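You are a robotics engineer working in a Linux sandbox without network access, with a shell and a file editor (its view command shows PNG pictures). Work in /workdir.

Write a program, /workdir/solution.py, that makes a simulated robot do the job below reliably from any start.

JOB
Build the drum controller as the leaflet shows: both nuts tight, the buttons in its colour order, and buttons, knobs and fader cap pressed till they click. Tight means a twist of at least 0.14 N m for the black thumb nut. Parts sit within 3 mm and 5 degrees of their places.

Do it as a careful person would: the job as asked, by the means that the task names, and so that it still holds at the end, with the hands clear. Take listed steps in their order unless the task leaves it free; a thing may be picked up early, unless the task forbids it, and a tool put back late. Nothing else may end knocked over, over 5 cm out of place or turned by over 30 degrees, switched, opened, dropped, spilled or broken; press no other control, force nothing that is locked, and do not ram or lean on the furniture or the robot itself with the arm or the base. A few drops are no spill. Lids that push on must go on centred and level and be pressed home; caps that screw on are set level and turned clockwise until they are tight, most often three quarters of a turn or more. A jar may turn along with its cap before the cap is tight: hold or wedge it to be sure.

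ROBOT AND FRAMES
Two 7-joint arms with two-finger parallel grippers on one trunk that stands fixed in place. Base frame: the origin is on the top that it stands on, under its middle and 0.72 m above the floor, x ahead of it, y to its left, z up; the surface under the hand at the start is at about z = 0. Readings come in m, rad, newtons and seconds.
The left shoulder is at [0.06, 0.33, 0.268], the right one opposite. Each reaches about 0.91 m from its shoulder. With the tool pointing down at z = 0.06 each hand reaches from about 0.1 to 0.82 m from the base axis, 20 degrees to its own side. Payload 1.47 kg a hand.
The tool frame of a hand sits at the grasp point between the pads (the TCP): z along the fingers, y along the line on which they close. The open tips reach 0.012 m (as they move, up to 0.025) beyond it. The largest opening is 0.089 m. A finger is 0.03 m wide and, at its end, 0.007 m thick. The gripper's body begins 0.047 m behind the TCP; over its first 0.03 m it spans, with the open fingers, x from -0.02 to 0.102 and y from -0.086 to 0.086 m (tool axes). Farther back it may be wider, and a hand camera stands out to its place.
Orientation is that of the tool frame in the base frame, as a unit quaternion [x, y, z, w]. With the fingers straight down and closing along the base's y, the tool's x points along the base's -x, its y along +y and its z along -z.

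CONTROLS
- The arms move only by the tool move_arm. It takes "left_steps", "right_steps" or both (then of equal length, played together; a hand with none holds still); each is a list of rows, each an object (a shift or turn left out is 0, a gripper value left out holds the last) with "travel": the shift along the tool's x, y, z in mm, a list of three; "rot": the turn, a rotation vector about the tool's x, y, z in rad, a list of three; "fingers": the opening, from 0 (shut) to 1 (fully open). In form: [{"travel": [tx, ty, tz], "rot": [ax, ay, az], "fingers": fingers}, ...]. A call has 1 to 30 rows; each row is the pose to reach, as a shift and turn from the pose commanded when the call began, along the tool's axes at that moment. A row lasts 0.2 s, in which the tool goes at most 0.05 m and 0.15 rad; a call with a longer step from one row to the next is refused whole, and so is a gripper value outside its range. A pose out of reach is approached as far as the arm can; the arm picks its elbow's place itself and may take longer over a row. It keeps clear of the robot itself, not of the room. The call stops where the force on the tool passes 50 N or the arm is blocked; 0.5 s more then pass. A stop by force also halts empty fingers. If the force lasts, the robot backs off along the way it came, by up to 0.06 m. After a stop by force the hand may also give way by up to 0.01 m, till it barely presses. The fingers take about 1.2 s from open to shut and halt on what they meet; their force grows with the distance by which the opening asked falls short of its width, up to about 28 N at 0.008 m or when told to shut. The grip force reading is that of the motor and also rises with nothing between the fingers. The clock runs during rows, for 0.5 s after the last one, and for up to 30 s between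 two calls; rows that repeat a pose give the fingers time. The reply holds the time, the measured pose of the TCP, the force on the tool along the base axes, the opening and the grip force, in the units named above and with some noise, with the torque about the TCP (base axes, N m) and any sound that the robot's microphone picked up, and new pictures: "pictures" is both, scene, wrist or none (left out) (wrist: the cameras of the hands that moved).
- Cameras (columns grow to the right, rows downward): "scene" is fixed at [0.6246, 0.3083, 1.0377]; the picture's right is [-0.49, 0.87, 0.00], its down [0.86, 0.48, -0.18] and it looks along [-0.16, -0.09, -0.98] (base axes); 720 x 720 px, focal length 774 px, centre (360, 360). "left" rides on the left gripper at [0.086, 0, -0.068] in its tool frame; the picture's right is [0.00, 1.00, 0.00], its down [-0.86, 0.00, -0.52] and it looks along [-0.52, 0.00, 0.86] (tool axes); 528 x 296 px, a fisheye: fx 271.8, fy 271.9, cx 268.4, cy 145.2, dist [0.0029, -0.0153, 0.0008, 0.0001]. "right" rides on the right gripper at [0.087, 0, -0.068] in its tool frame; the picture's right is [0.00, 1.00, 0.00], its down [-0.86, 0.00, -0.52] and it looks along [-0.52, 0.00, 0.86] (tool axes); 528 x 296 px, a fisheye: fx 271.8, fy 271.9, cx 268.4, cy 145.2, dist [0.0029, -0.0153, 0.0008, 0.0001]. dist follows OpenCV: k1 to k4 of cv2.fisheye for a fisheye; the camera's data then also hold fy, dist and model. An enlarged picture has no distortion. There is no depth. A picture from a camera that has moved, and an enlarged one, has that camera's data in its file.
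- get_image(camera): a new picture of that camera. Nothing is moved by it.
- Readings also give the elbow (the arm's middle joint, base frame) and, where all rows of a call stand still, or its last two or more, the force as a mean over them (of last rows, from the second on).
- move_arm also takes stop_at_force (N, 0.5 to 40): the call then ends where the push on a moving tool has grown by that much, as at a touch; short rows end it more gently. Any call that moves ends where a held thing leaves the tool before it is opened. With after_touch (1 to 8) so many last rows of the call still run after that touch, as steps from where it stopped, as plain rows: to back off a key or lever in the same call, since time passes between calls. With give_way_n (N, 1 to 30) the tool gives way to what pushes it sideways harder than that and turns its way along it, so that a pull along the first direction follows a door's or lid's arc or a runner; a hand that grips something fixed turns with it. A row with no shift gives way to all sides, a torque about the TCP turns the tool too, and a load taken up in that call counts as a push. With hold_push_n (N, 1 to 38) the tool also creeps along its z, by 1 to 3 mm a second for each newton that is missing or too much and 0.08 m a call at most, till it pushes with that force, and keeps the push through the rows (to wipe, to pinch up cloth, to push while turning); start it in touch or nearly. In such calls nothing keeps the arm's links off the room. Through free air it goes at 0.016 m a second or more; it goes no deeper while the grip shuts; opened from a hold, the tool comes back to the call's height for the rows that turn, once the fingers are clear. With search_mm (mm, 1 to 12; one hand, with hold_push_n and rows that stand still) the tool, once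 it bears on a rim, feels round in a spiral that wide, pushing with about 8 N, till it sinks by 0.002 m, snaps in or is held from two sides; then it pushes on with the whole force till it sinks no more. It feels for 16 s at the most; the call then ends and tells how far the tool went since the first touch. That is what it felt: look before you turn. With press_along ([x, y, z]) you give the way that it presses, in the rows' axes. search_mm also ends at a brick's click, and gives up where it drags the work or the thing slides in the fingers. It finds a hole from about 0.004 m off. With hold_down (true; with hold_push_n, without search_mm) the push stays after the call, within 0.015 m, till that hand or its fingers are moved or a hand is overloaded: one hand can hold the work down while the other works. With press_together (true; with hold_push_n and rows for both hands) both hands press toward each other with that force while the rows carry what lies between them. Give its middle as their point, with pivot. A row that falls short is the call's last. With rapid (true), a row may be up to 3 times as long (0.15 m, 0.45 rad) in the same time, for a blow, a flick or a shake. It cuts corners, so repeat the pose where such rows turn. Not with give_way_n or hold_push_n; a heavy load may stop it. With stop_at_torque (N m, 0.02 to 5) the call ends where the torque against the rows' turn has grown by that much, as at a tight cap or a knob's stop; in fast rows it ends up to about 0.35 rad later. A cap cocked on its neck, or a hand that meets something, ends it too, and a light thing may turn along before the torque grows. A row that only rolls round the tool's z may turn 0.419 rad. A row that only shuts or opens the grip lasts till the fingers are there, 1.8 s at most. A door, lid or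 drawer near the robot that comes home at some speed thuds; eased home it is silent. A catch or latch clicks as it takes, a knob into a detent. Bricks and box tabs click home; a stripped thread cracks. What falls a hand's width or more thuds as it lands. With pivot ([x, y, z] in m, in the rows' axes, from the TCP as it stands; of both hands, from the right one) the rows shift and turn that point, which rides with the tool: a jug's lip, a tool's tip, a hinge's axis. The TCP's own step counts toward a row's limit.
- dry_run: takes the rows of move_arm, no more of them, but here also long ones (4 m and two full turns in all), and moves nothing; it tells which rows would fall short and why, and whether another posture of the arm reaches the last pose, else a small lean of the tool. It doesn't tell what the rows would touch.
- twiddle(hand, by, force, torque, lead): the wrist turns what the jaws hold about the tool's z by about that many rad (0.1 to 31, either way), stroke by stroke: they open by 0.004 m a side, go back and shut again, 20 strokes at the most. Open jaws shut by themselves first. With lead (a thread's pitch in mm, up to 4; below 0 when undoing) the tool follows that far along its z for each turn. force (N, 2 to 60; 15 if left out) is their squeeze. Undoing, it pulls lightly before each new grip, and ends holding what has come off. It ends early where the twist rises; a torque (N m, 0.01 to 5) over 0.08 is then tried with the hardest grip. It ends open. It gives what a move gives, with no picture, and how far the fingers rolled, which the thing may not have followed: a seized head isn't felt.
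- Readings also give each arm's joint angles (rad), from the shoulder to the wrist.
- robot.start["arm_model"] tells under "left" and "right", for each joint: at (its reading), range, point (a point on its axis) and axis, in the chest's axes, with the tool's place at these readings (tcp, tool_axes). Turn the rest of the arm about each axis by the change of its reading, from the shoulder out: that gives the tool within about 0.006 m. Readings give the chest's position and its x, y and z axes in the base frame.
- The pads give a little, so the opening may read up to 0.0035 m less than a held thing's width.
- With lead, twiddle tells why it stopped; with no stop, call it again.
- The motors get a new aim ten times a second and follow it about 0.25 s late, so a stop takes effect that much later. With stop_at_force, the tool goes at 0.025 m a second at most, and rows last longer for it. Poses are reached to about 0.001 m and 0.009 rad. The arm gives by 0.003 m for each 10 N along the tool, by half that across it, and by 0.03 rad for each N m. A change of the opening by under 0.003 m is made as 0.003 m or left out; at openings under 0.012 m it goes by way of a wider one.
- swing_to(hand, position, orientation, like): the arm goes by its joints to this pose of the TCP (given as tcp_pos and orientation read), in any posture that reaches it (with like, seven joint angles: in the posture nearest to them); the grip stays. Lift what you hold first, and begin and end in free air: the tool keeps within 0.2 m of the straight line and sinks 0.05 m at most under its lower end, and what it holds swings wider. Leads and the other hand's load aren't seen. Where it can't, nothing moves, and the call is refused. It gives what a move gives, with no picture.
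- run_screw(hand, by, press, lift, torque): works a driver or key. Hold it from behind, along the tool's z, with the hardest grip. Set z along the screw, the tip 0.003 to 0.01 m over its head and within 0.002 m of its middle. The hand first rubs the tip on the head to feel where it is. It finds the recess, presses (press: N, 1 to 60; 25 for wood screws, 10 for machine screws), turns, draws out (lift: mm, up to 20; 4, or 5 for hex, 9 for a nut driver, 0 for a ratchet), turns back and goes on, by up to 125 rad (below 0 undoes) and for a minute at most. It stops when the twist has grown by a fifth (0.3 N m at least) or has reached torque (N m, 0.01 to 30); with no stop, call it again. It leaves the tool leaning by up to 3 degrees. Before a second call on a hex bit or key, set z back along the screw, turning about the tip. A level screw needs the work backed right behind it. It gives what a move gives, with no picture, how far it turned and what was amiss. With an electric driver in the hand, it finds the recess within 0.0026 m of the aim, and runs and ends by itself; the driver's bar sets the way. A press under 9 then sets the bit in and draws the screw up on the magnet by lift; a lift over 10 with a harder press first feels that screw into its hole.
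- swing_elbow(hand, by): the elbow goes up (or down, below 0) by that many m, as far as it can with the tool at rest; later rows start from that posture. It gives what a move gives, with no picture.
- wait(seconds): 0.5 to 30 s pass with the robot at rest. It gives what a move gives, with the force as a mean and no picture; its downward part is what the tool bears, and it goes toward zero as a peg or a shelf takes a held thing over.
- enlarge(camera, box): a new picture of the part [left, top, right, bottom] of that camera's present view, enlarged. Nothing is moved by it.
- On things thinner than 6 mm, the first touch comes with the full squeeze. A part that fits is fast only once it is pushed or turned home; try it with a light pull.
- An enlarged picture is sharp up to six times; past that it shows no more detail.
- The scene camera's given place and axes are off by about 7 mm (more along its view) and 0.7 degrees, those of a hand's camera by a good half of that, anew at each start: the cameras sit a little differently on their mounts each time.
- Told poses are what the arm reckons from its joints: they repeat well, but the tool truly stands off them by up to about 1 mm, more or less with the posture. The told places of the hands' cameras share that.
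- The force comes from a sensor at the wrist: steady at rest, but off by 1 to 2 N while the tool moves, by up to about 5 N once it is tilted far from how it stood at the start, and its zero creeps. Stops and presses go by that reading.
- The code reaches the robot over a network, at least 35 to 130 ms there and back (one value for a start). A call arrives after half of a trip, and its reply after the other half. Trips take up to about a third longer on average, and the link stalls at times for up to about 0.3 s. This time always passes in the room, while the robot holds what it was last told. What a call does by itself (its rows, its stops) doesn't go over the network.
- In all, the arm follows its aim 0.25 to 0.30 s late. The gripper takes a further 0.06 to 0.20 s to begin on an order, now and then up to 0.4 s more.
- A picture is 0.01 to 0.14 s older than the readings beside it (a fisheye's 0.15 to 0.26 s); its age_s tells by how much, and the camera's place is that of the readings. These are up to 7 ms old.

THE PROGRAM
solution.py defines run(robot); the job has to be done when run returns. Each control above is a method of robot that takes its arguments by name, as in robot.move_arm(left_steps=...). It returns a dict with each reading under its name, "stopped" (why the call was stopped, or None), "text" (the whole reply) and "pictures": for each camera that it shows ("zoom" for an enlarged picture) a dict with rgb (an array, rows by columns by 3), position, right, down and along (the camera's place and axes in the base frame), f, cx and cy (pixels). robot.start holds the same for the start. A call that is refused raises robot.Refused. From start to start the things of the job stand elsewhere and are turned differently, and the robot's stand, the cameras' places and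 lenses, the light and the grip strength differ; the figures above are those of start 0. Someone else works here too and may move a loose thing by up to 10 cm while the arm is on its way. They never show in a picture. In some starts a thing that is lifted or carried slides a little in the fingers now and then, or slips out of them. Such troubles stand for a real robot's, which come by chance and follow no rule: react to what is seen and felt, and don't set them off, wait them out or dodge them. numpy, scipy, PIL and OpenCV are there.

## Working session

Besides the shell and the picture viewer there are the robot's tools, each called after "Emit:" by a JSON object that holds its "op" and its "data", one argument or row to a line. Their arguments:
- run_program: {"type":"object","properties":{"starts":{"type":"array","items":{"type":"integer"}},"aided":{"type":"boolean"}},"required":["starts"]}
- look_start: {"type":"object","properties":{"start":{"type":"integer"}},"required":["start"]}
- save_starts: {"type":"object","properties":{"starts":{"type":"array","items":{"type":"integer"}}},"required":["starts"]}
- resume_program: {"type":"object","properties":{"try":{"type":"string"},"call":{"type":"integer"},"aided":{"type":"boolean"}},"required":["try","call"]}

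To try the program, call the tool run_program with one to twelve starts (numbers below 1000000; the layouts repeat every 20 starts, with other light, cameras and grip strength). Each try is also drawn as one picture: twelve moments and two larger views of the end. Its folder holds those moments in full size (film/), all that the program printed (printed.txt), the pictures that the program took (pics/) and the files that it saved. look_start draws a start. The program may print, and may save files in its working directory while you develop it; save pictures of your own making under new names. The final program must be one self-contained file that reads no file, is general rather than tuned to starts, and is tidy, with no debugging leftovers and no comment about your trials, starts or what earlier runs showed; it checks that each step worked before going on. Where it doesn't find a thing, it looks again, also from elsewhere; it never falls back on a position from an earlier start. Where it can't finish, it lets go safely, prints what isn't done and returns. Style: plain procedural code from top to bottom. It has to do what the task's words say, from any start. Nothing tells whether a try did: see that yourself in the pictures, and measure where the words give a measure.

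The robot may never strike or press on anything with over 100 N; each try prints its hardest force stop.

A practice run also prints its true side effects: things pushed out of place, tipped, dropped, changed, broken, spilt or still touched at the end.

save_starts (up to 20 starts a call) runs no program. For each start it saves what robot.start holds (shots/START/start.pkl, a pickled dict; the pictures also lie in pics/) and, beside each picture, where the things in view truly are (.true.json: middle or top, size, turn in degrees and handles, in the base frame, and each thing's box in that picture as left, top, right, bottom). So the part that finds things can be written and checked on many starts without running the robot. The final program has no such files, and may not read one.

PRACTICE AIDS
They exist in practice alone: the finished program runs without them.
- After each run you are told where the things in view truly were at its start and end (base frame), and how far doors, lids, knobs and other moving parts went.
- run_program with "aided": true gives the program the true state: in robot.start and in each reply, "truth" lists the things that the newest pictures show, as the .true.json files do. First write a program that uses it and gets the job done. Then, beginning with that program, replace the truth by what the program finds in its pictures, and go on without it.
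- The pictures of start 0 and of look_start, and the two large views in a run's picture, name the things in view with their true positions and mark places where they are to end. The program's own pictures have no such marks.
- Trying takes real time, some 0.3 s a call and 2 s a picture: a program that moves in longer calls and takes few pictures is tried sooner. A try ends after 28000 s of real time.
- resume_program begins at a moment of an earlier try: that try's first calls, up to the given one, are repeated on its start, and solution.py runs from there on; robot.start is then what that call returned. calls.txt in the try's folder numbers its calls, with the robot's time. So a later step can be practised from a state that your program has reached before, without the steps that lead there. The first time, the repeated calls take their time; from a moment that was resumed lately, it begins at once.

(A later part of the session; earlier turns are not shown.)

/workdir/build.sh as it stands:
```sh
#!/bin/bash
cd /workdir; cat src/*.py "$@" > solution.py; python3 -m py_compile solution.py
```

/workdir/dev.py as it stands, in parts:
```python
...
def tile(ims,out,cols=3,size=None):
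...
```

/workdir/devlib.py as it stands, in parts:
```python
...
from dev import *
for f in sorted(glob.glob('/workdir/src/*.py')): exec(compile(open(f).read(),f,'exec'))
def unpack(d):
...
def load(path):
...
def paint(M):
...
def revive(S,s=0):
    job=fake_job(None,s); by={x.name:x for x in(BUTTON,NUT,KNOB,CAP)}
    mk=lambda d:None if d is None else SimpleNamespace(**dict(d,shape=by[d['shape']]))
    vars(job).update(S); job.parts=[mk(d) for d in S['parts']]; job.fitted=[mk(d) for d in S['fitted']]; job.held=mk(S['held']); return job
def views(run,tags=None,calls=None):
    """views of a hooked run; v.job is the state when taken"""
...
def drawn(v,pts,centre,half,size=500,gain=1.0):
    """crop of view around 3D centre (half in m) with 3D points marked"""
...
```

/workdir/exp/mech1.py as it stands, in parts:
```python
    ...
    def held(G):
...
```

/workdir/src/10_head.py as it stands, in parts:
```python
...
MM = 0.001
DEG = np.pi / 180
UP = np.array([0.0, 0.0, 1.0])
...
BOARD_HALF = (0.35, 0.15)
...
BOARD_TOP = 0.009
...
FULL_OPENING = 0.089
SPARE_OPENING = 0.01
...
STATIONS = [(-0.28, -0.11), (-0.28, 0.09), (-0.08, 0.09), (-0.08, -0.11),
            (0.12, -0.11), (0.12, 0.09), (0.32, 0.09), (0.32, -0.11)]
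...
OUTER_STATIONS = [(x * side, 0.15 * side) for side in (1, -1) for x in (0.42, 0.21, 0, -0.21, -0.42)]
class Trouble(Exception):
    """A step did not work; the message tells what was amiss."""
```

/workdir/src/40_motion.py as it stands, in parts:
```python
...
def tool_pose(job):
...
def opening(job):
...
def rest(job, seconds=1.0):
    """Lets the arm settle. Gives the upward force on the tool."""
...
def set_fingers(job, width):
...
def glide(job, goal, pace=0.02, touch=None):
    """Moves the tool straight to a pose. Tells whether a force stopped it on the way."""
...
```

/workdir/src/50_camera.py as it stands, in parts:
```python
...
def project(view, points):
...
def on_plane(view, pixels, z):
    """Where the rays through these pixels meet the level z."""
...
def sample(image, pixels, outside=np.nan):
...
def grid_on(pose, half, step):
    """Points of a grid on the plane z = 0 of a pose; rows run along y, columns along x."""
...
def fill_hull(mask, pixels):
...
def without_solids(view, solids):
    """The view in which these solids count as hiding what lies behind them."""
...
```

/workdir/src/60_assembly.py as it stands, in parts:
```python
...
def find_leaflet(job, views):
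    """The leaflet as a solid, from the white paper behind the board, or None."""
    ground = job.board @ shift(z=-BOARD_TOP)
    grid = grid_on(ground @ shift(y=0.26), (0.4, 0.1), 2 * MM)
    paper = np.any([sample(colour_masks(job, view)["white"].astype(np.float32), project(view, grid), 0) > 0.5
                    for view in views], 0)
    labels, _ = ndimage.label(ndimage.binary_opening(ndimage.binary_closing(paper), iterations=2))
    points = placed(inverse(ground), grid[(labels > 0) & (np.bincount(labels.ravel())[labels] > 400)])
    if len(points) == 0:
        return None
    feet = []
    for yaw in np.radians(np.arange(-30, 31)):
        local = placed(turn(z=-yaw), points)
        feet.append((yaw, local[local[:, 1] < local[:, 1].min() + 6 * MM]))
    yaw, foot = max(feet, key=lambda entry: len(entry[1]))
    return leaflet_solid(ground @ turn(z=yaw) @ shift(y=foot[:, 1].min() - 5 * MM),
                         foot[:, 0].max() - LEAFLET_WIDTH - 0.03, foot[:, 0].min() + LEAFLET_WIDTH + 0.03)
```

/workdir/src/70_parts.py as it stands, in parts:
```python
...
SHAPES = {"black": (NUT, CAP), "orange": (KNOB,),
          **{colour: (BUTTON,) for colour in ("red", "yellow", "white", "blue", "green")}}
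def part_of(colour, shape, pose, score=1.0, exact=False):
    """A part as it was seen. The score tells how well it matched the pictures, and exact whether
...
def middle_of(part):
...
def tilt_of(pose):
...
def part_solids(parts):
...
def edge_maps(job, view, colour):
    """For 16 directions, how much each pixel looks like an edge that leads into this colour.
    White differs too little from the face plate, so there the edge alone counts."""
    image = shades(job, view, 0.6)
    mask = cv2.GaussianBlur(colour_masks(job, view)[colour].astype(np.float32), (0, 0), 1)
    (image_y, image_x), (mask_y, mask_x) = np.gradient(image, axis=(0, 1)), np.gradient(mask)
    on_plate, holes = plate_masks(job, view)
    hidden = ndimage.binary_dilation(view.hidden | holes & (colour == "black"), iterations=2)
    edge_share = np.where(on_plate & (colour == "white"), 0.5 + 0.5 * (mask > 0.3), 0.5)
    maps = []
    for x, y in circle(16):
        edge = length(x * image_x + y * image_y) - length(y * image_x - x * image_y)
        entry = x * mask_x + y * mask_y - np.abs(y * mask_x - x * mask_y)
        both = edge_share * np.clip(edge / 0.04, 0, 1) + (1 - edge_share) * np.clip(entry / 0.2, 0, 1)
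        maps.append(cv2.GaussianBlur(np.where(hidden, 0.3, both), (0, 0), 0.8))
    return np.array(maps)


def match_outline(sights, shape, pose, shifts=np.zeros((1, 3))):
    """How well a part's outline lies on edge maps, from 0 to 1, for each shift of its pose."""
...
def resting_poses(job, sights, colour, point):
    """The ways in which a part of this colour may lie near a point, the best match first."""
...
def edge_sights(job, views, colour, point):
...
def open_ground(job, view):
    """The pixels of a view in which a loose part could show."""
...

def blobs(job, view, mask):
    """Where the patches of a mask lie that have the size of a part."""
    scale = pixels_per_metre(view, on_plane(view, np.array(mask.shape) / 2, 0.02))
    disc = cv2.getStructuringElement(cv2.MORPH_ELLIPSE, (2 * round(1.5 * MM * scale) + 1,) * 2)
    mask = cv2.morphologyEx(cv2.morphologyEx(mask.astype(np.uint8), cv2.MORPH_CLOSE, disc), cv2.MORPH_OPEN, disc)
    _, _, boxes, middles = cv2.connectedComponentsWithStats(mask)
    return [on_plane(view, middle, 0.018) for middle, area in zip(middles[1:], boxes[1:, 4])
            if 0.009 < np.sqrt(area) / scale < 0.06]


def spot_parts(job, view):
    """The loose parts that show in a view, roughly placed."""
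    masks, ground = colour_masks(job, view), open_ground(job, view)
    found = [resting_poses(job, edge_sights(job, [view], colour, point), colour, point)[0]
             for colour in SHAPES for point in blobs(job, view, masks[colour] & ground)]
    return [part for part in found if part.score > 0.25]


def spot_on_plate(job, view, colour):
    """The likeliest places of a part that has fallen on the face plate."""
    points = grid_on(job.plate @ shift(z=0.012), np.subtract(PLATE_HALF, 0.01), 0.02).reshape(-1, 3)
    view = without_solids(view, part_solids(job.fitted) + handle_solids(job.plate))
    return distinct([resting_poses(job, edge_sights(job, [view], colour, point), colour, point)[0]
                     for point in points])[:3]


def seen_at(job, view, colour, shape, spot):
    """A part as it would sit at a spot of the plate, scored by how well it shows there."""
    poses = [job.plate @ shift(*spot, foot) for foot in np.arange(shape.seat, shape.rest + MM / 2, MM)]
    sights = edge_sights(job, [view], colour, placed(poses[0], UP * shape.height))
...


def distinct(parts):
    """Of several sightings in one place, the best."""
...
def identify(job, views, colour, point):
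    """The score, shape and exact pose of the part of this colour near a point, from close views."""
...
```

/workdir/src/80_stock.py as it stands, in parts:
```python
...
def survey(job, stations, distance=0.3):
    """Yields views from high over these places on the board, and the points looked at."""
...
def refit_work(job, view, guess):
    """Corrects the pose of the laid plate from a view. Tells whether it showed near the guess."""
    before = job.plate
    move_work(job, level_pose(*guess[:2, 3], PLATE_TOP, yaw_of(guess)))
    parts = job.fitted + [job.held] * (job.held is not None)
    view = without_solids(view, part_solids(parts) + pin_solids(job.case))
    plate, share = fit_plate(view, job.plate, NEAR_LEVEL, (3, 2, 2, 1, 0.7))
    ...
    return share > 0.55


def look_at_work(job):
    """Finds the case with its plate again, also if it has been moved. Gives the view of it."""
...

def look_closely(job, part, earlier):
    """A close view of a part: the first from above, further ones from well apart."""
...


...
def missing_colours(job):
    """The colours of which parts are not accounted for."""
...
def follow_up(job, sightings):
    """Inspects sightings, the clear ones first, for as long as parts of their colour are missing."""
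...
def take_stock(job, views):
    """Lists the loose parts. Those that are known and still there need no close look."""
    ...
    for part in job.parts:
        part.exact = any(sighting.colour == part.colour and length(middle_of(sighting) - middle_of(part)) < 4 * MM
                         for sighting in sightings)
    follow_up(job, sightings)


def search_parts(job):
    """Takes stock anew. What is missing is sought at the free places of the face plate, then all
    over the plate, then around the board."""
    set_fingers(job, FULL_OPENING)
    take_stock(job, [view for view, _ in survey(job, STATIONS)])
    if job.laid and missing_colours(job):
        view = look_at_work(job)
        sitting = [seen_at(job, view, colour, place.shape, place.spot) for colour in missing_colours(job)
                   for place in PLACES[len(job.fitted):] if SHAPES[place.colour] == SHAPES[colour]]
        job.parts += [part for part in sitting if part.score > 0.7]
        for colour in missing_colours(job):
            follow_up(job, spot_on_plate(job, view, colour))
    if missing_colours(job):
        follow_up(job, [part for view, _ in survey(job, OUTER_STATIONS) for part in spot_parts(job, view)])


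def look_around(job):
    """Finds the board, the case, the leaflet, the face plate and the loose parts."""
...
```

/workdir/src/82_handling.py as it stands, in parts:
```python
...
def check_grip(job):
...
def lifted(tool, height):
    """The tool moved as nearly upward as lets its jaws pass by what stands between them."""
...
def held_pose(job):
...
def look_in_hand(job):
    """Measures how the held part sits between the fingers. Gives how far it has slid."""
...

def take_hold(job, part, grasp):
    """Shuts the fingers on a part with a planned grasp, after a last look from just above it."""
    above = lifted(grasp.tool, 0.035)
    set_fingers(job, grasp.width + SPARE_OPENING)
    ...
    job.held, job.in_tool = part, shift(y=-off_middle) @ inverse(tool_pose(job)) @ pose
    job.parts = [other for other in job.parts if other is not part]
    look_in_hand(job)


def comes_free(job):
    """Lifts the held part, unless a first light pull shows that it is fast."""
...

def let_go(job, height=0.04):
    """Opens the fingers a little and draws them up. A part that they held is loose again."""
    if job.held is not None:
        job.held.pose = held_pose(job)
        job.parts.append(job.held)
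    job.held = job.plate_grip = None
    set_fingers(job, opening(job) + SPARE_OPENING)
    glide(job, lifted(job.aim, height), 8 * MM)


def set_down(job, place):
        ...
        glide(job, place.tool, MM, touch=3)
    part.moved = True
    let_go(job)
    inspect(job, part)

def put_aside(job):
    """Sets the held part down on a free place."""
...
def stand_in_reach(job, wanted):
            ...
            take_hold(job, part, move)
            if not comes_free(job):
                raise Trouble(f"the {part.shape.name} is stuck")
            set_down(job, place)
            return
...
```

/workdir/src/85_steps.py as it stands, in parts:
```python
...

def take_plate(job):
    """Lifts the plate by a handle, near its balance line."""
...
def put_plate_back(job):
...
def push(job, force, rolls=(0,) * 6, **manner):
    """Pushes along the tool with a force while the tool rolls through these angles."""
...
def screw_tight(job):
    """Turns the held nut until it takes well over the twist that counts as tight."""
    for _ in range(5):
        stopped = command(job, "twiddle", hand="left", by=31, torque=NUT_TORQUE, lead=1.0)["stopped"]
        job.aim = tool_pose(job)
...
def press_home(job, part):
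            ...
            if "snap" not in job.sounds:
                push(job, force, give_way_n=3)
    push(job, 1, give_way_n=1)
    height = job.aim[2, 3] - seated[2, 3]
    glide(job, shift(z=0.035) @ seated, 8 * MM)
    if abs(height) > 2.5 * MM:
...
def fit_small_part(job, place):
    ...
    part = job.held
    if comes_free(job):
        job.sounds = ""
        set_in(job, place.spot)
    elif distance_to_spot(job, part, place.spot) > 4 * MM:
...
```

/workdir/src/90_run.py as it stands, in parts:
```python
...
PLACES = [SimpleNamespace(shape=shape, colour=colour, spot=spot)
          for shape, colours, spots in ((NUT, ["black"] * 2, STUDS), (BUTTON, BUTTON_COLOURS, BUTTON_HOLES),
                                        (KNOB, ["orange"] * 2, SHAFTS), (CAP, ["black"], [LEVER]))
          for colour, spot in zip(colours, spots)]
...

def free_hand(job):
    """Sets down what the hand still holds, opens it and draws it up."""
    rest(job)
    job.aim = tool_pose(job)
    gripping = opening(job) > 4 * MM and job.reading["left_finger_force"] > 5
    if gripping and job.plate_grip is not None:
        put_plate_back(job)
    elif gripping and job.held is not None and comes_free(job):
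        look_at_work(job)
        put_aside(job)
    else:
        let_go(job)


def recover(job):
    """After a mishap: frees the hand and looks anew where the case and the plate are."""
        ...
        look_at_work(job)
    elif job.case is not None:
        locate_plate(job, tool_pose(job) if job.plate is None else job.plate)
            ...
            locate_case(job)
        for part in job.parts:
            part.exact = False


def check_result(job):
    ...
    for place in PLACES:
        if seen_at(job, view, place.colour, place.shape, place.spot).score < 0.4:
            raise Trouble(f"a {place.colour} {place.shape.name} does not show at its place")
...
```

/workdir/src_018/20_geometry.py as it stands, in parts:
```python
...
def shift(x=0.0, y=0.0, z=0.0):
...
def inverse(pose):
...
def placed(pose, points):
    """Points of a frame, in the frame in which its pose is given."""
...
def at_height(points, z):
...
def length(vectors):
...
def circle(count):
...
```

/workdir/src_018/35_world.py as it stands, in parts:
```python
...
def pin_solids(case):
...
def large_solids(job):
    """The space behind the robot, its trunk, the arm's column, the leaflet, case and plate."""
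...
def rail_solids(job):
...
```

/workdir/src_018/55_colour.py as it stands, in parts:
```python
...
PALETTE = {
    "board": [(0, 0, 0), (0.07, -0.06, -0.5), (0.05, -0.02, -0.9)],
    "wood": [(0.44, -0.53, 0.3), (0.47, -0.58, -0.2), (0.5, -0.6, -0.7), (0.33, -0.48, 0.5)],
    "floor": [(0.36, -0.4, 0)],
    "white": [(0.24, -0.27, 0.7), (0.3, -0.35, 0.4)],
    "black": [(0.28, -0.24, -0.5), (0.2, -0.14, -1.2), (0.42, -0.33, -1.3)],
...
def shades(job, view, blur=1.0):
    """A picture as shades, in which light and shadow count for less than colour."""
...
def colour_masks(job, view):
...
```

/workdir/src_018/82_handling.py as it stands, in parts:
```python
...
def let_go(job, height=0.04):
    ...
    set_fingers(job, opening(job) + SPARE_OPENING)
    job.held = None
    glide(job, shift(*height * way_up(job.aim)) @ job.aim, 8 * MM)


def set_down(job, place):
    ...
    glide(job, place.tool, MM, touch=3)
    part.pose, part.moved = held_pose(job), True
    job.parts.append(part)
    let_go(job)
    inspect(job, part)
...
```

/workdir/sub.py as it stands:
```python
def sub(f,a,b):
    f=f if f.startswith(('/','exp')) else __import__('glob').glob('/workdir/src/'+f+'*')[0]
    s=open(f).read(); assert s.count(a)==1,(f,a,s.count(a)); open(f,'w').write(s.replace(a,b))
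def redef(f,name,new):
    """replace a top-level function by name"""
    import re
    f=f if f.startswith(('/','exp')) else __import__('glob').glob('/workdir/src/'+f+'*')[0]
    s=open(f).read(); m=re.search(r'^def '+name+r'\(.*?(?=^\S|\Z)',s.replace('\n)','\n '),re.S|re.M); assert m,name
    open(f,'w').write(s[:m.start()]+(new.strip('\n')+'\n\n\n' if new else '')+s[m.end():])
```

```bash
cd /workdir && cat > /tmp/e.py <<'E'
import sys; sys.path.insert(0,'/workdir')
from sub import *
sub('80','''        part.exact = any(sighting.colour == part.colour and length(middle_of(sighting) - middle_of(part)) < 4 * MM
                         for sighting in sightings)''','''        part.exact &= any(sighting.colour == part.colour and length(middle_of(sighting) - middle_of(part)) < 4 * MM
                          for sighting in sightings)''')
redef('80','search_parts','''
def search_parts(job):
    """Seeks missing parts: at the free places of the face plate, on the board, all over the
    plate and around the board."""
    set_fingers(job, FULL_OPENING)
    work = look_at_work(job)
    for colour in missing_colours(job):
        sitting = [seen_at(job, work, colour, place) for place in PLACES[len(job.fitted):]
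                   if SHAPES[place.colour] == SHAPES[colour]]
        job.parts = distinct(job.parts + [part for part in sitting if part is not None])
    if missing_colours(job):
        take_stock(job, [view for view, _ in survey(job, STATIONS)])
    for colour in missing_colours(job):
        follow_up(job, spot_on_plate(job, work, colour))
    if missing_colours(job):
        follow_up(job, [part for view, _ in survey(job, OUTER_STATIONS) for part in spot_parts(job, view)])
''')
redef('70','seen_at','''
def seen_at(job, view, colour, place):
    """The part of this colour that shows at a place of the plate, or None."""
    shape = place.shape
    poses = [job.plate @ shift(*place.spot, foot) for foot in np.arange(shape.seat, shape.rest + MM / 2, MM)]
    sights = edge_sights(job, [view], colour, placed(poses[0], UP * shape.height))
    shifts = grid_on(np.eye(4), (MM, MM), MM / 2).reshape(-1, 3)
    scores = [match_outline(sights, shape, pose, shifts).max() for pose in poses]
    pose = poses[np.argmax(scores)]
    top = placed(pose, at_height([0.6 * shape.top[0], 0.8 * shape.top[0]], shape.height))
    share = sample(colour_masks(job, view)[colour].astype(np.float32), project(view, top), 0).mean()
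    return part_of(colour, shape, pose, max(scores), exact=True) if max(scores) > 0.4 and share > 0.5 else None
''')
redef('82','let_go','''
def let_go(job, height=0.04):
    """Opens the fingers a little and draws them up and away."""
    job.held = job.plate_grip = None
    set_fingers(job, opening(job) + SPARE_OPENING)
    glide(job, lifted(job.aim, height), 8 * MM)
''')
sub('82','''    part.moved = True
    let_go(job)''','''    part.pose, part.moved = held_pose(job), True
    job.parts.append(part)
    let_go(job)''')
sub('82','''is not part]
    look_in_hand(job)
''','''is not part]
''')
sub('82','''            take_hold(job, part, grasp)
            return''','''            take_hold(job, part, grasp)
            look_in_hand(job)
            return''')
redef('82','comes_free','''
def is_fast(job):
    """Whether the held part sits at a place of the plate and withstands a light pull."""
    foot = placed(inverse(job.plate), held_pose(job)[:3, 3])
    if foot[2] > job.held.shape.mouth + 2 * MM or all(length(foot[:2] - place.spot) > 6 * MM for place in PLACES):
        return False
    start = job.aim
    glide(job, lifted(start, 3 * MM), MM)
    fast = job.tare - rest(job, 0.5) > 1.5
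    glide(job, start, MM, touch=12)
    return fast


def lift(job):
    glide(job, lifted(job.aim, 0.035), 8 * MM)
    check_grip(job)
''')
sub('82','''            if not comes_free(job):
                raise Trouble(f"the {part.shape.name} is stuck")
''','''            lift(job)
''')
sub('85','''    if comes_free(job):
        job.sounds = ""
''','''    if not is_fast(job):
        lift(job)
        job.sounds = ""
''')
sub('85','''    for _ in range(5):
        stopped =''','''    job.held = None
    for _ in range(5):
        stopped =''')
sub('85','''    job.parts = [other for other in job.parts if other is not part]
    job.fitted''','''    job.fitted''')
sub('85','''                push(job, force, give_way_n=3)
''','''                push(job, force, give_way_n=3)
        if "snap" not in job.sounds:
            glide(job, shift(z=-2 * MM) @ job.aim, 0.4 * MM)
''')
redef('90','free_hand','''
def free_hand(job):
    """Sets down what the hand still holds, opens it and draws it up."""
    rest(job)
    job.aim = tool_pose(job)
    holding = opening(job) > 4 * MM
    if holding and job.plate_grip is not None:
        put_plate_back(job)
    elif holding and job.held is not None and not is_fast(job):
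        glide(job, lifted(job.aim, 0.035), 5 * MM)
        look_at_work(job)
        put_aside(job)
    else:
        let_go(job)
''')
sub('90','''    elif job.case is not None:''','''    elif job.parts:''')
sub('90','''        for part in job.parts:
            part.exact = False
''','''        take_stock(job, [view for view, _ in survey(job, STATIONS)])
''')
sub('90','seen_at(job, view, place.colour, place.shape, place.spot).score < 0.4','seen_at(job, view, place.colour, place) is None')
sub('90','''    holding = opening(job) > 4 * MM
''','''    holding, job.grip_width = opening(job) > 4 * MM, opening(job)
''')
sub('80','''    parts = job.fitted + [job.held] * (job.held is not None)
    view = without_solids(view, part_solids(parts) + pin_solids(job.case))''','''    held = [] if job.held is None else [part_of(job.held.colour, job.held.shape, held_pose(job))]
    view = without_solids(view, part_solids(job.fitted + held) + pin_solids(job.case))''')
E
python3 /tmp/e.py; ./build.sh; cat > /tmp/a.py <<'E'
import sys; sys.path.insert(0,'/workdir')
import devlib
from devlib import *
import inspect as I_
np.set_printoptions(precision=2,suppress=True,linewidth=200)
src=open('src/70_parts.py').read(); src=src[src.index('def seen_at'):]; src=src[:src.index('    return part_of(colour, shape, pose, max')]+'    return max(scores),share,(pose[2,3]-job.plate[2,3])*1e3'; exec(src)
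for v in views('018_start4*',['look_at_work']):
    job=v.job; job.laid=True; job.held=None; ok=refit_work(job,v,job.plate); n=len(job.fitted)
    if n: print(v.run,ok,'pos',' '.join('%s%.2f/%.1f'%(p.colour[:3],*seen_at(job,v,p.colour,p)[:2]) for p in PLACES[:n]),[round(seen_at(job,v,'black',p)[2]) for p in PLACES[:2]])
    else: print(v.run,ok,'neg',' '.join('%s%.2f/%.1f'%(c[:3],*max((seen_at(job,v,c,p)[:2] for p in PLACES if SHAPES[p.colour]==SHAPES[c]),key=lambda r:min(r[0]/.4,r[1]/.5)+.01*r[0])) for c in SHAPES))
E
time python3 /tmp/a.py
```

```text
018_start40 True neg bla0.02/0.1 ora0.03/0.0 red0.18/0.0 yel0.06/0.0 whi0.10/0.1 blu0.18/0.0 gre0.18/0.3
018_start40 True pos bla0.82/1.0 bla0.85/1.0 blu0.68/1.0 gre0.95/1.0 gre0.95/1.0 whi0.50/1.0 red0.91/1.0 red0.96/1.0 yel0.88/1.0 whi0.37/1.0 ora0.83/1.0 ora0.86/1.0 bla0.70/0.9 [0, 1]
018_start41 True neg bla0.02/0.2 ora0.02/0.0 red0.17/0.0 yel0.17/0.0 whi0.20/0.1 blu0.17/0.0 gre0.17/0.4
018_start41 True pos bla0.78/1.0 bla0.88/1.0 blu0.66/1.0 gre0.95/1.0 gre0.95/1.0 whi0.23/1.0 red0.90/1.0 red0.95/1.0 yel0.84/1.0 whi0.23/1.0 ora0.77/1.0 ora0.79/1.0 bla0.71/0.9 [1, 0]
018_start43 True neg bla0.14/0.1 ora0.02/0.0 red0.20/0.0 yel0.08/0.2 whi0.22/0.0 blu0.20/0.0 gre0.20/0.3
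018_start43 True pos bla0.86/1.0 bla0.83/1.0 blu0.72/1.0 gre0.95/1.0 gre0.95/1.0 whi0.54/1.0 red0.92/1.0 red0.94/1.0 yel0.84/1.0 whi0.34/1.0 ora0.93/1.0 ora0.93/1.0 bla0.73/0.9 [0, 1]
018_start46 True neg bla0.09/0.0 ora0.03/0.0 red0.09/0.0 yel0.07/0.0 whi0.13/0.1 blu0.20/0.0 gre0.16/0.6
018_start46 True pos bla0.67/0.0 bla0.89/1.0 blu0.67/1.0 gre0.96/1.0 gre0.95/1.0 whi0.35/1.0 red0.93/1.0 red0.95/1.0 yel0.93/1.0 whi0.35/1.0 ora0.75/0.1 ora0.78/0.0 bla0.67/0.9 [0, 1]
018_start48 True neg bla0.13/0.1 ora0.02/0.0 red0.21/0.0 yel0.07/0.1 whi0.12/0.1 blu0.21/0.0 gre0.21/0.2
018_start48 True pos bla0.86/1.0 bla0.30/0.0 blu0.70/1.0 gre0.95/1.0 gre0.94/1.0 whi0.57/1.0 red0.88/1.0 red0.96/1.0 yel0.82/1.0 whi0.32/0.7 [1, 0]
018_start49 True neg bla0.13/0.1 ora0.01/0.0 red0.20/0.0 yel0.07/0.0 whi0.08/0.0 blu0.20/0.0 gre0.20/0.2
018_start49 True pos bla0.89/1.0 bla0.78/1.0 blu0.72/1.0 gre0.94/1.0 gre0.94/1.0 whi0.42/1.0 red0.90/1.0 red0.95/1.0 yel0.78/1.0 whi0.23/1.0 ora0.72/0.0 ora0.73/0.9 bla0.75/0.9 [0, 2]
real	1m12.192s
user	1m10.067s
sys	0m1.582s
```

```bash
cd /workdir && cat > /tmp/b.py <<'E'
import sys; sys.path.insert(0,'/workdir')
from devlib import *
np.set_printoptions(precision=2,suppress=True,linewidth=200)
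ims=[]
for v in views('018_start4*',['look_at_work']):
    job=v.job
    if not job.fitted: continue
    ims.append(drawn(v,[],job.plate[:3,3],0.13,480)); S=shades(job,v)
    f=lambda P:np.median(sample(S,project(v,P)[None])[0],0)/[1,1,.3]
    print(v.run,job.board_rgb,*[f(placed(job.fitted[i].pose,at_height(0.7*job.fitted[i].shape.top[0],job.fitted[i].shape.height))) for i in(0,1,5,10,11) if i<len(job.fitted)],'plate',f(placed(job.plate,at_height([(0.042,-0.023),(0.085,-0.023),(0.063,0.025)],0))))
tile(ims,'a.png',3,480)
E
python3 /tmp/b.py
```

```text
018_start40 [ 93.53 116.12 143.26] [ 0.33 -0.3  -0.33] [ 0.28 -0.27 -0.48] [ 0.2  -0.25  0.72] [ 0.68 -0.64  0.28] [ 0.69 -0.66  0.26] plate [ 0.28 -0.27  0.34]
018_start41 [ 96.1  117.71 138.47] [ 0.33 -0.3  -0.29] [ 0.29 -0.26 -0.42] [ 0.19 -0.22  0.72] [ 0.64 -0.56  0.3 ] [ 0.64 -0.57  0.3 ] plate [ 0.25 -0.26  0.47]
018_start43 [ 84.78 109.89 143.46] [ 0.35 -0.27 -0.54] [ 0.32 -0.27 -0.6 ] [ 0.25 -0.27  0.72] [ 0.78 -0.85  0.17] [ 0.78 -0.86  0.16] plate [ 0.3  -0.28  0.34]
018_start46 [ 97.6  115.68 135.87] [ 0.35 -0.34 -0.19] [ 0.29 -0.26 -0.36] [ 0.16 -0.23  0.73] [ 0.57 -0.55  0.36] [ 0.58 -0.55  0.35] plate [ 0.26 -0.28  0.53]
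018_start48 [107.2  131.   160.22] [ 0.33 -0.3  -0.54] [ 0.28 -0.26 -0.87] [ 0.19 -0.23  0.63] plate [ 0.28 -0.28  0.29]
018_start49 [119.8  150.   187.89] [ 0.33 -0.26 -0.49] [ 0.31 -0.26 -0.52] [ 0.22 -0.22  0.51] [ 0.53 -0.65  0.16] [ 0.55 -0.68  0.13] plate [ 0.28 -0.27  0.32]
```

View /workdir/pics/a.png

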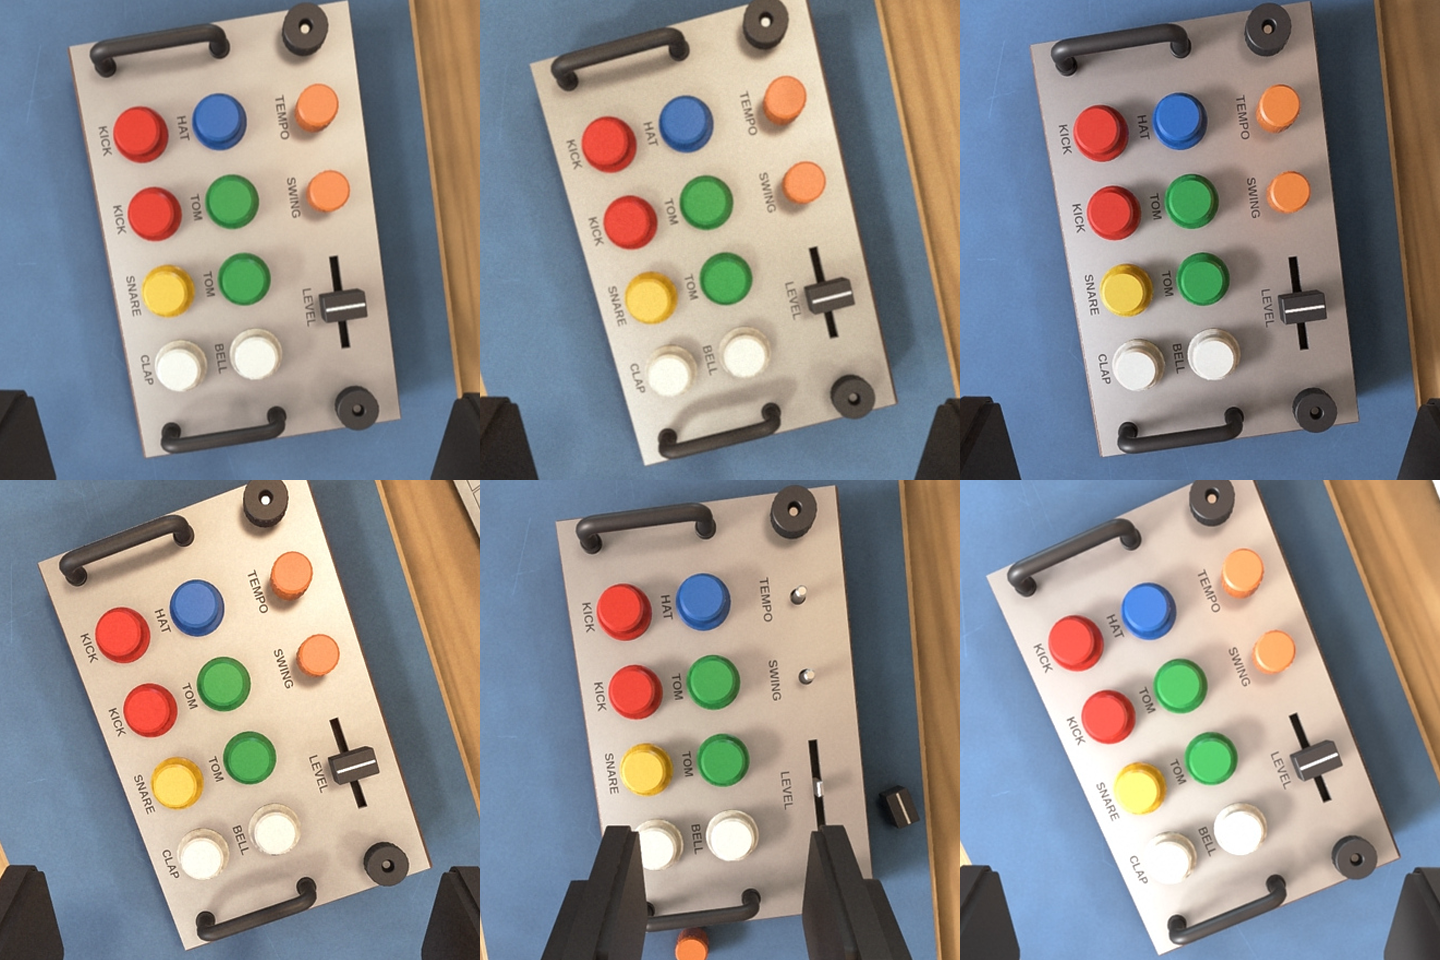

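```bash
cd /workdir && cat > /tmp/e.py <<'E'
import sys; sys.path.insert(0,'/workdir')
from sub import *
redef('70','seen_at','''
def seen_at(job, view, colour, place):
    """The part of this colour that shows at a place of the plate, or None. It is known by its
    outline, a white button by the white that fills its hole."""
    shape = place.shape
    poses = [job.plate @ shift(*place.spot, foot) for foot in np.arange(shape.seat, shape.rest + MM / 2, MM)]
    sights = edge_sights(job, [view], colour, placed(poses[0], UP * shape.height))
    shifts = grid_on(np.eye(4), (MM, MM), MM / 2).reshape(-1, 3)
    scores = [match_outline(sights, shape, pose, shifts).max() for pose in poses]
    part = part_of(colour, shape, poses[np.argmax(scores)], max(scores), exact=True)
    if colour == "white":
        top = project(view, placed(part.pose, at_height([0.7 * shape.top[0]], shape.height)))
        part.score = sample(colour_masks(job, view)[colour].astype(np.float32), top, 0).mean()
    return part if part.score > 0.55 else None
''')
sub('/workdir/devlib.py',"    vars(job).update(S);","    job.laid=S['plate'] is not None and S['plate'][2,3]>0.04; vars(job).update(S);")
E
python3 /tmp/e.py; cat > exp/v8.py <<'E'
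import sys; sys.path.insert(0,'/workdir')
from devlib import *
from multiprocessing import Pool
def one(run):
    V=list(views(run)); S=[v for v in V if v.tag=='survey' and v.job.case is not None and not v.job.parts][:8]; job=[v for v in V if v.tag=='look_closely'][0].job
    T={}
    for v in S:
        for t in v.truth:
            if t.get('size',[1])[0]<0.05: T[t['name'],tuple(np.round(t['centre'],2))]=t
    t0=time.time(); P=[p for v in S for p in spot_parts(job,v)]; D=distinct(P); out=[]
    for t in T.values():
        col=t['name'].split()[0].replace('fader','black'); near=lambda L:[p.score for p in L if p.colour==col and length(middle_of(p)-t['centre'])<0.012]
        if len(near(P))<2 or max(near(D),default=0)<0.55: out.append('%s:%d:%.2f'%(t['name'][:7],len(near(P)),max(near(D),default=0)))
    return '%s %d %d %.0fs %s'%(run,len(T),len(D),time.time()-t0,' '.join(out))
for r in Pool(2).imap(one,[f.split('/')[1] for f in sorted(glob.glob(f'runs/{sys.argv[1]}/data.pkl'))]): print(r)
E
OMP_NUM_THREADS=1 python3 exp/v8.py '018*'
```

```text
018_start40 13 16 4s 
018_start41 13 16 4s yellow :1:0.92 white d:2:0.54 white d:1:0.78
018_start42 13 23 6s 
018_start43 13 24 7s fader c:1:0.39
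018_start44 13 18 5s black t:0:0.00 fader c:1:0.61
018_start45 13 13 4s blue dr:2:0.53 green d:1:0.79
018_start46 13 14 5s red dru:1:0.60 fader c:1:0.66
018_start47 13 16 4s red dru:1:0.90
018_start48 13 21 5s green d:1:0.88
018_start49 13 14 5s red dru:1:0.93
```

```bash
cd /workdir && cat > /tmp/b.py <<'E'
import sys; sys.path.insert(0,'/workdir')
from devlib import *
np.set_printoptions(precision=3,suppress=True,linewidth=200)
ims=[]
for run,name in(('018_start44','nut'),('018_start43','cap')):
    V=list(views(run)); S=[v for v in V if v.tag=='survey'][:8]; job=[v for v in V if v.tag=='look_closely'][0].job
    C={tuple(t['centre']) for v in S for t in v.truth if name in t['name']}; print(C,[placed(inverse(job.board),c) for c in C])
    P=[p for v in S for p in spot_parts(job,v) if p.colour=='black']
    for c in C:
        if name=='nut' and any(length(middle_of(p)-c)<0.012 for p in P): continue
        for v in S:
            u=project(v,c)
            if (u>0).all() and (u<528).all():
                ims.append(drawn(v,[],np.array(c),0.04,240)); w=SimpleNamespace(**vars(v)); w.rgb=paint(colour_masks(job,v))*(0.5+0.5*open_ground(job,v))[...,None]; ims.append(drawn(w,[],np.array(c),0.04,240))
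tile(ims,'a.png',6,240)
E
python3 /tmp/b.py; grep "nut" runs/018_start44/log.txt | cut -c1-150
```

```text
{(0.168, 0.351, 0.016), (0.245, 0.387, 0.016)} [array([ 0.322, -0.104,  0.007]), array([ 0.244, -0.138,  0.007])]
{(0.442, 0.03, 0.017)} [array([0.105, 0.128, 0.008])]
 143  209.5    inspect -> (0.82) black thumb nut [245. 387.  16.] t0 s0.79 [black thumb nut e[-0.04  0.35 -0.03] t0]
```

View /workdir/pics/a.png

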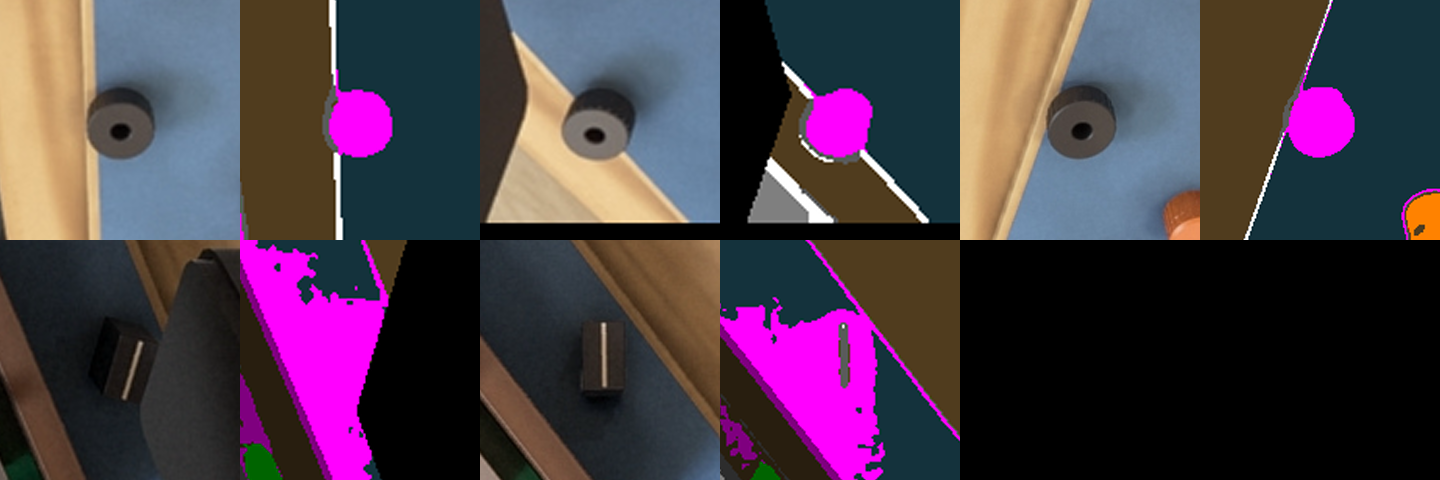

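```bash
cd /workdir && cat > exp/v9.py <<'E'
import sys; sys.path.insert(0,'/workdir')
from devlib import *
rng=np.random.default_rng(0); out={}
for f in sorted(sum((glob.glob(f'runs/{a}/data.pkl') for a in sys.argv[1:]),[])):
    run=f.split('/')[1]; V=list(views(run,['survey','look_closely','take_plate']))
    n=next((i for i,v in enumerate(V) if v.tag=='take_plate'),len(V)-1); job=V[n].job; parts=[p for p in job.parts if p.exact]
    for v in V[:n]:
        if v.job.case is None: continue
        S=shades(job,v); pix=np.indices((528,528)).T; B=placed(inverse(job.board),on_plane(v,pix,BOARD_TOP))
        w=without_solids(v,part_solids(job.parts)+large_solids(job)[5:]+rail_solids(job)); free=~ndimage.binary_dilation(w.hidden,iterations=6)&open_ground(job,v)
        M={'board':free&np.all(np.abs(B[...,:2])<np.subtract(BOARD_HALF,0.009),-1),'wood':free&np.any(np.abs(B[...,:2])>np.add(BOARD_HALF,0.003),-1)&(B[...,1]>-0.175)&(B[...,1]<0.165)&(np.abs(B[...,0])<0.39)}
        for p in parts:
            m=np.zeros((528,528),np.uint8)
            if placed(inverse(v.pose),middle_of(p))[2]<0.05: continue
            for pc in p.shape.pieces: fill_hull(m,project(v,placed(p.pose,pc)))
            o=without_solids(v,part_solids([q for q in job.parts if q is not p])+large_solids(job)[6:]).hidden
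            M[p.colour]=M.get(p.colour,False)|(ndimage.binary_erosion(m>0,iterations=4)&~o)
        for k,m in M.items():
            s=S[m]/[1,1,.3]
            if k in('board','wood'): s=s[rng.random(len(s))<np.where(s[:,2]<-0.5,0.05,0.01)]
            else: s=s[::5]
            out.setdefault((run,k),[]).append(s)
pickle.dump({k:np.vstack(v) for k,v in out.items()},open('/tmp/shades.pkl','wb'))
E
cat > exp/v10.py <<'E'
import sys; sys.path.insert(0,'/workdir')
from devlib import *
D=pickle.load(open('/tmp/shades.pkl','rb')); ims=[]
for run in sorted({r for r,k in D})[-12:]:
    im=np.zeros((400,400,3),np.uint8); P=lambda s:np.clip(np.stack([(s[:,0]-s[:,1]+0.6)*150,(0.9-s[:,2])*130],1),0,399).astype(int)
    for k,c in(('board',(0,200,255)),('wood',(150,110,50)),('blue',(0,0,255)),('white',(200,200,200)),('orange',(255,130,0)),('black',(255,0,255))):
        if (run,k) in D: u=P(D[run,k][np.random.default_rng(0).permutation(len(D[run,k]))[:2500]]); im[u[:,1],u[:,0]]=c
    for k in('board','black','wood','floor','orange','white','blue'):
        for u in P(np.array(PALETTE[k])): cv2.circle(im,tuple(int(x) for x in u),4,(0,255,0) if k=='board' else (255,255,0),1)
    cv2.putText(im,run,(5,390),0,0.5,(255,255,255)); ims.append(im)
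tile(ims,'a.png',4,400)
E
python3 exp/v9.py '018*' && python3 exp/v10.py
```

```text
(no output)
```

View /workdir/pics/a.png

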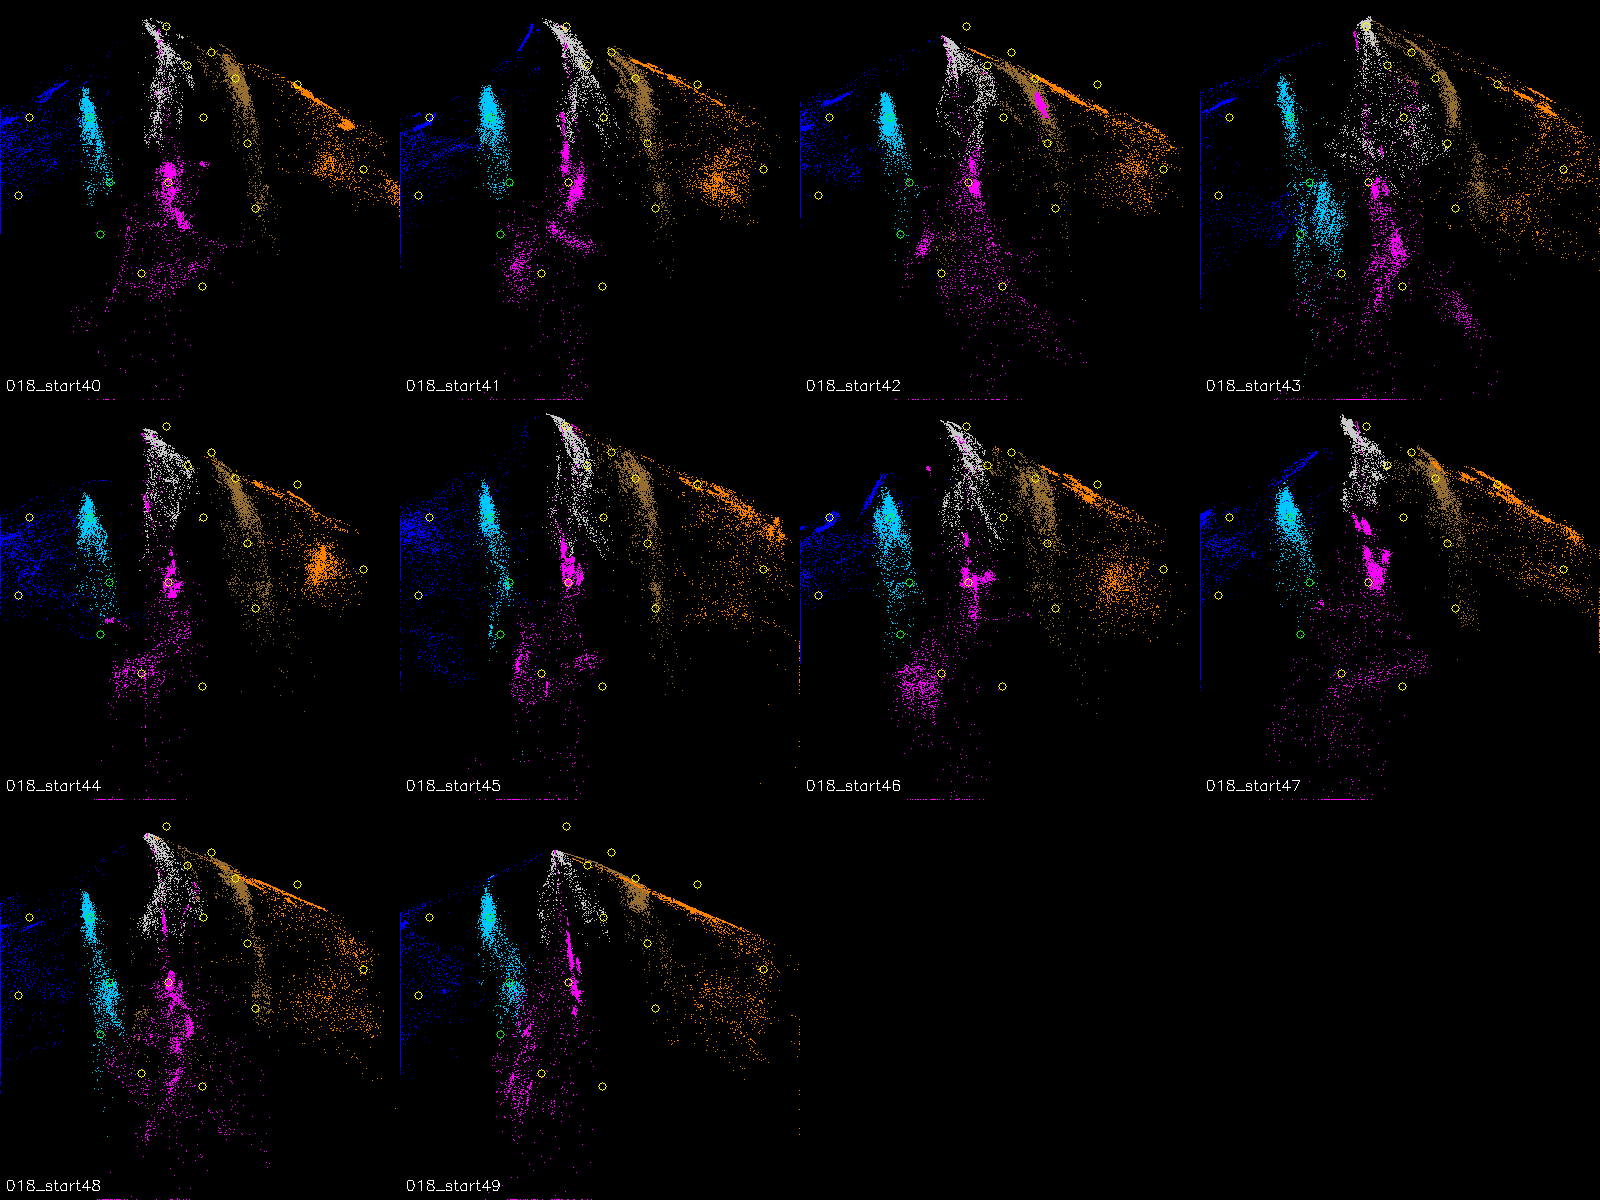

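```bash
cd /workdir && cat > exp/v11.py <<'E'
# scores of recorded inspections: positives (truth part of that colour near) and negatives
import sys; sys.path.insert(0,'/workdir')
from devlib import *
from multiprocessing import Pool
def one(run):
    G=[]; 
    for v in views(run,['look_closely']):
        p=min(v.job.parts,key=lambda p:length(middle_of(p)-v.point))
        if G and len(G[-1][1])<3 and G[-1][0].colour==p.colour and (np.allclose(G[-1][1][0].point,v.point) if len(G[-1][1])==1 else tilt_of(p.pose)>DEG and length(G[-1][1][0].point-v.point)<0.02 and v.call-G[-1][1][-1].call<9): G[-1][1].append(v)
        else: G.append((p,[v]))
    out=[]
    for p,V in G[:26]:
        if len(V)<2: continue
        job=V[0].job; s,sh,pose=identify(job,V,p.colour,V[-1].point); m=placed(pose,sh.middle)
        T=[t for t in V[-1].truth if t['name'].split()[0].replace('fader','black')==p.colour and length(np.array(t['centre'])-V[-1].point)<0.02]
        out.append((p.colour[:3]+sh.name[0],s,length(m-T[0]['centre'])*1e3 if T else None,abs(tilt_of(pose)/DEG-T[0]['tilt']) if T else None))
    pos=sorted([o for o in out if o[2] is not None],key=lambda o:o[1]); neg=sorted([o[1] for o in out if o[2] is None])[::-1]
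    return '%s n%d low %s | bad %s | neg %s'%(run,len(pos),' '.join('%s%.2f'%o[:2] for o in pos[:4]),[('%s %.2f %.1f %.0f'%o) for o in pos if o[2]>2 or o[3]>5],np.round(neg[:3],2))
for r in Pool(2).imap(one,[f.split('/')[1] for f in sorted(glob.glob(f'runs/{sys.argv[1]}/data.pkl'))]): print(r)
E
time OMP_NUM_THREADS=1 python3 exp/v11.py '018*'
cat > /tmp/e.py <<'E'
import sys; sys.path.insert(0,'/workdir')
from sub import *
redef('55','colour_masks','''
def likeness(job, view):
    """For each colour, by how much each pixel is nearer to it than to any other."""
    image = shades(job, view)
    gaps = [np.min([length(image - np.float32(shade) * np.float32([1, 1, 0.3])) for shade in group], 0)
            for group in PALETTE.values()]
    first, second = np.sort(gaps, 0)[:2]
    return {colour: np.where(gap == first, second, first) - gap - view.hidden for colour, gap in zip(PALETTE, gaps)}
''')
sub('55','(0.05, -0.02, -0.9)]','(0.1, -0.08, -0.75), (0.05, -0.02, -0.9)]')
sub('60','sample(colour_masks(job, view)["white"].astype(np.float32), project(view, grid), 0) > 0.5','sample(likeness(job, view)["white"], project(view, grid), 0) > 0')
sub('70','colour_masks(job, view)[colour].astype(np.float32), (0, 0), 1)','np.clip(0.5 + 4 * likeness(job, view)[colour], 0, 1), (0, 0), 0.8)')
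sub('70','sample(colour_masks(job, view)[colour].astype(np.float32), top, 0).mean()','np.mean(sample(likeness(job, view)[colour], top, 0) > 0)')
redef('70','spot_parts','''
def spot_parts(job, view):
    """The loose parts that show in a view, roughly placed."""
    alike, ground = likeness(job, view), open_ground(job, view)
    found = []
    for colour in SHAPES:
        points = []
        for least in (0, 0.1, -0.1):
            points += [point for point in blobs(view, (alike[colour] > least) & ground)
                       if all(length(point - other) > 7 * MM for other in points)]
        found += [resting_poses(job, edge_sights(job, [view], colour, point), colour, point)[0] for point in points]
    return [part for part in found if part.score > 0.25]
''')
sub('70','def blobs(job, view, mask)','def blobs(view, mask)')
E
python3 /tmp/e.py; sed -i "s/length(middle_of(p)-t\['centre'\])<0.012/length((middle_of(p)-t['centre'])[:2])<0.012/; s/len(near(P))<2 or max(near(D),default=0)<0.55/max(near(D),default=0)<0.62/" exp/v8.py; OMP_NUM_THREADS=1 python3 exp/v11.py '018*'; OMP_NUM_THREADS=1 python3 exp/v8.py '018*'
```

```text
018_start40 n16 low blat0.70 blat0.70 blat0.74 blub0.75 | bad [] | neg [0.07 0.02]
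018_start41 n20 low blat0.62 orak0.68 orak0.69 blat0.69 | bad [] | neg [0.03]
018_start42 n13 low orak0.62 blat0.70 blaf0.71 blat0.75 | bad [] | neg [0.13 0.11 0.08]
018_start43 n13 low blaf0.50 blat0.51 blaf0.59 whib0.61 | bad [] | neg [0.27 0.26 0.25]
018_start44 n12 low blub0.63 blaf0.72 orak0.76 whib0.78 | bad [] | neg [0.03]
018_start45 n13 low blub0.61 whib0.66 whib0.73 yelb0.74 | bad [] | neg []
018_start46 n20 low blat0.64 whib0.69 blaf0.70 blub0.71 | bad [] | neg [0.]
018_start47 n13 low blat0.59 blub0.67 blat0.74 whib0.74 | bad [] | neg []
018_start48 n18 low orak0.69 blat0.72 blat0.73 whib0.75 | bad [] | neg [0.32 0.27 0.17]
018_start49 n18 low orak0.66 blaf0.67 blat0.67 orak0.70 | bad [] | neg []
018_start40 n16 low blat0.69 blat0.71 blat0.72 blub0.75 | bad [] | neg [0.07 0.01]
018_start41 n20 low blat0.64 blat0.66 orak0.69 orak0.71 | bad [] | neg [0.02]
018_start42 n13 low orak0.64 blat0.71 blaf0.72 yelb0.75 | bad [] | neg [0.12 0.12 0.09]
018_start43 n13 low blat0.55 blaf0.61 whib0.63 whib0.66 | bad [] | neg [0.28 0.25 0.23]
018_start44 n12 low blub0.63 blaf0.74 orak0.77 orak0.77 | bad [] | neg [0.02]
018_start45 n13 low blub0.61 whib0.67 whib0.72 yelb0.74 | bad [] | neg []
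018_start46 n20 low blat0.65 whib0.69 blub0.70 blaf0.73 | bad [] | neg [0.]
018_start47 n13 low blat0.62 blub0.67 blat0.72 whib0.74 | bad [] | neg []
018_start48 n18 low orak0.71 blat0.71 blat0.73 whib0.76 | bad [] | neg [0.31 0.18 0.17]
018_start49 n18 low blaf0.65 blat0.65 orak0.66 orak0.70 | bad [] | neg []
018_start40 13 17 6s black t:2:0.59
018_start41 13 19 6s white d:2:0.55
018_start42 13 23 9s black t:2:0.57
018_start43 13 38 13s fader c:1:0.49
018_start44 13 25 8s blue dr:2:0.59 fader c:1:0.60
018_start45 13 15 5s blue dr:2:0.53
018_start46 13 17 6s red dru:1:0.60 white d:2:0.60
018_start47 13 19 7s 
018_start48 13 23 7s black t:2:0.57
018_start49 13 26 9s 
real	0m42.074s
user	1m13.709s
sys	0m2.532s
```

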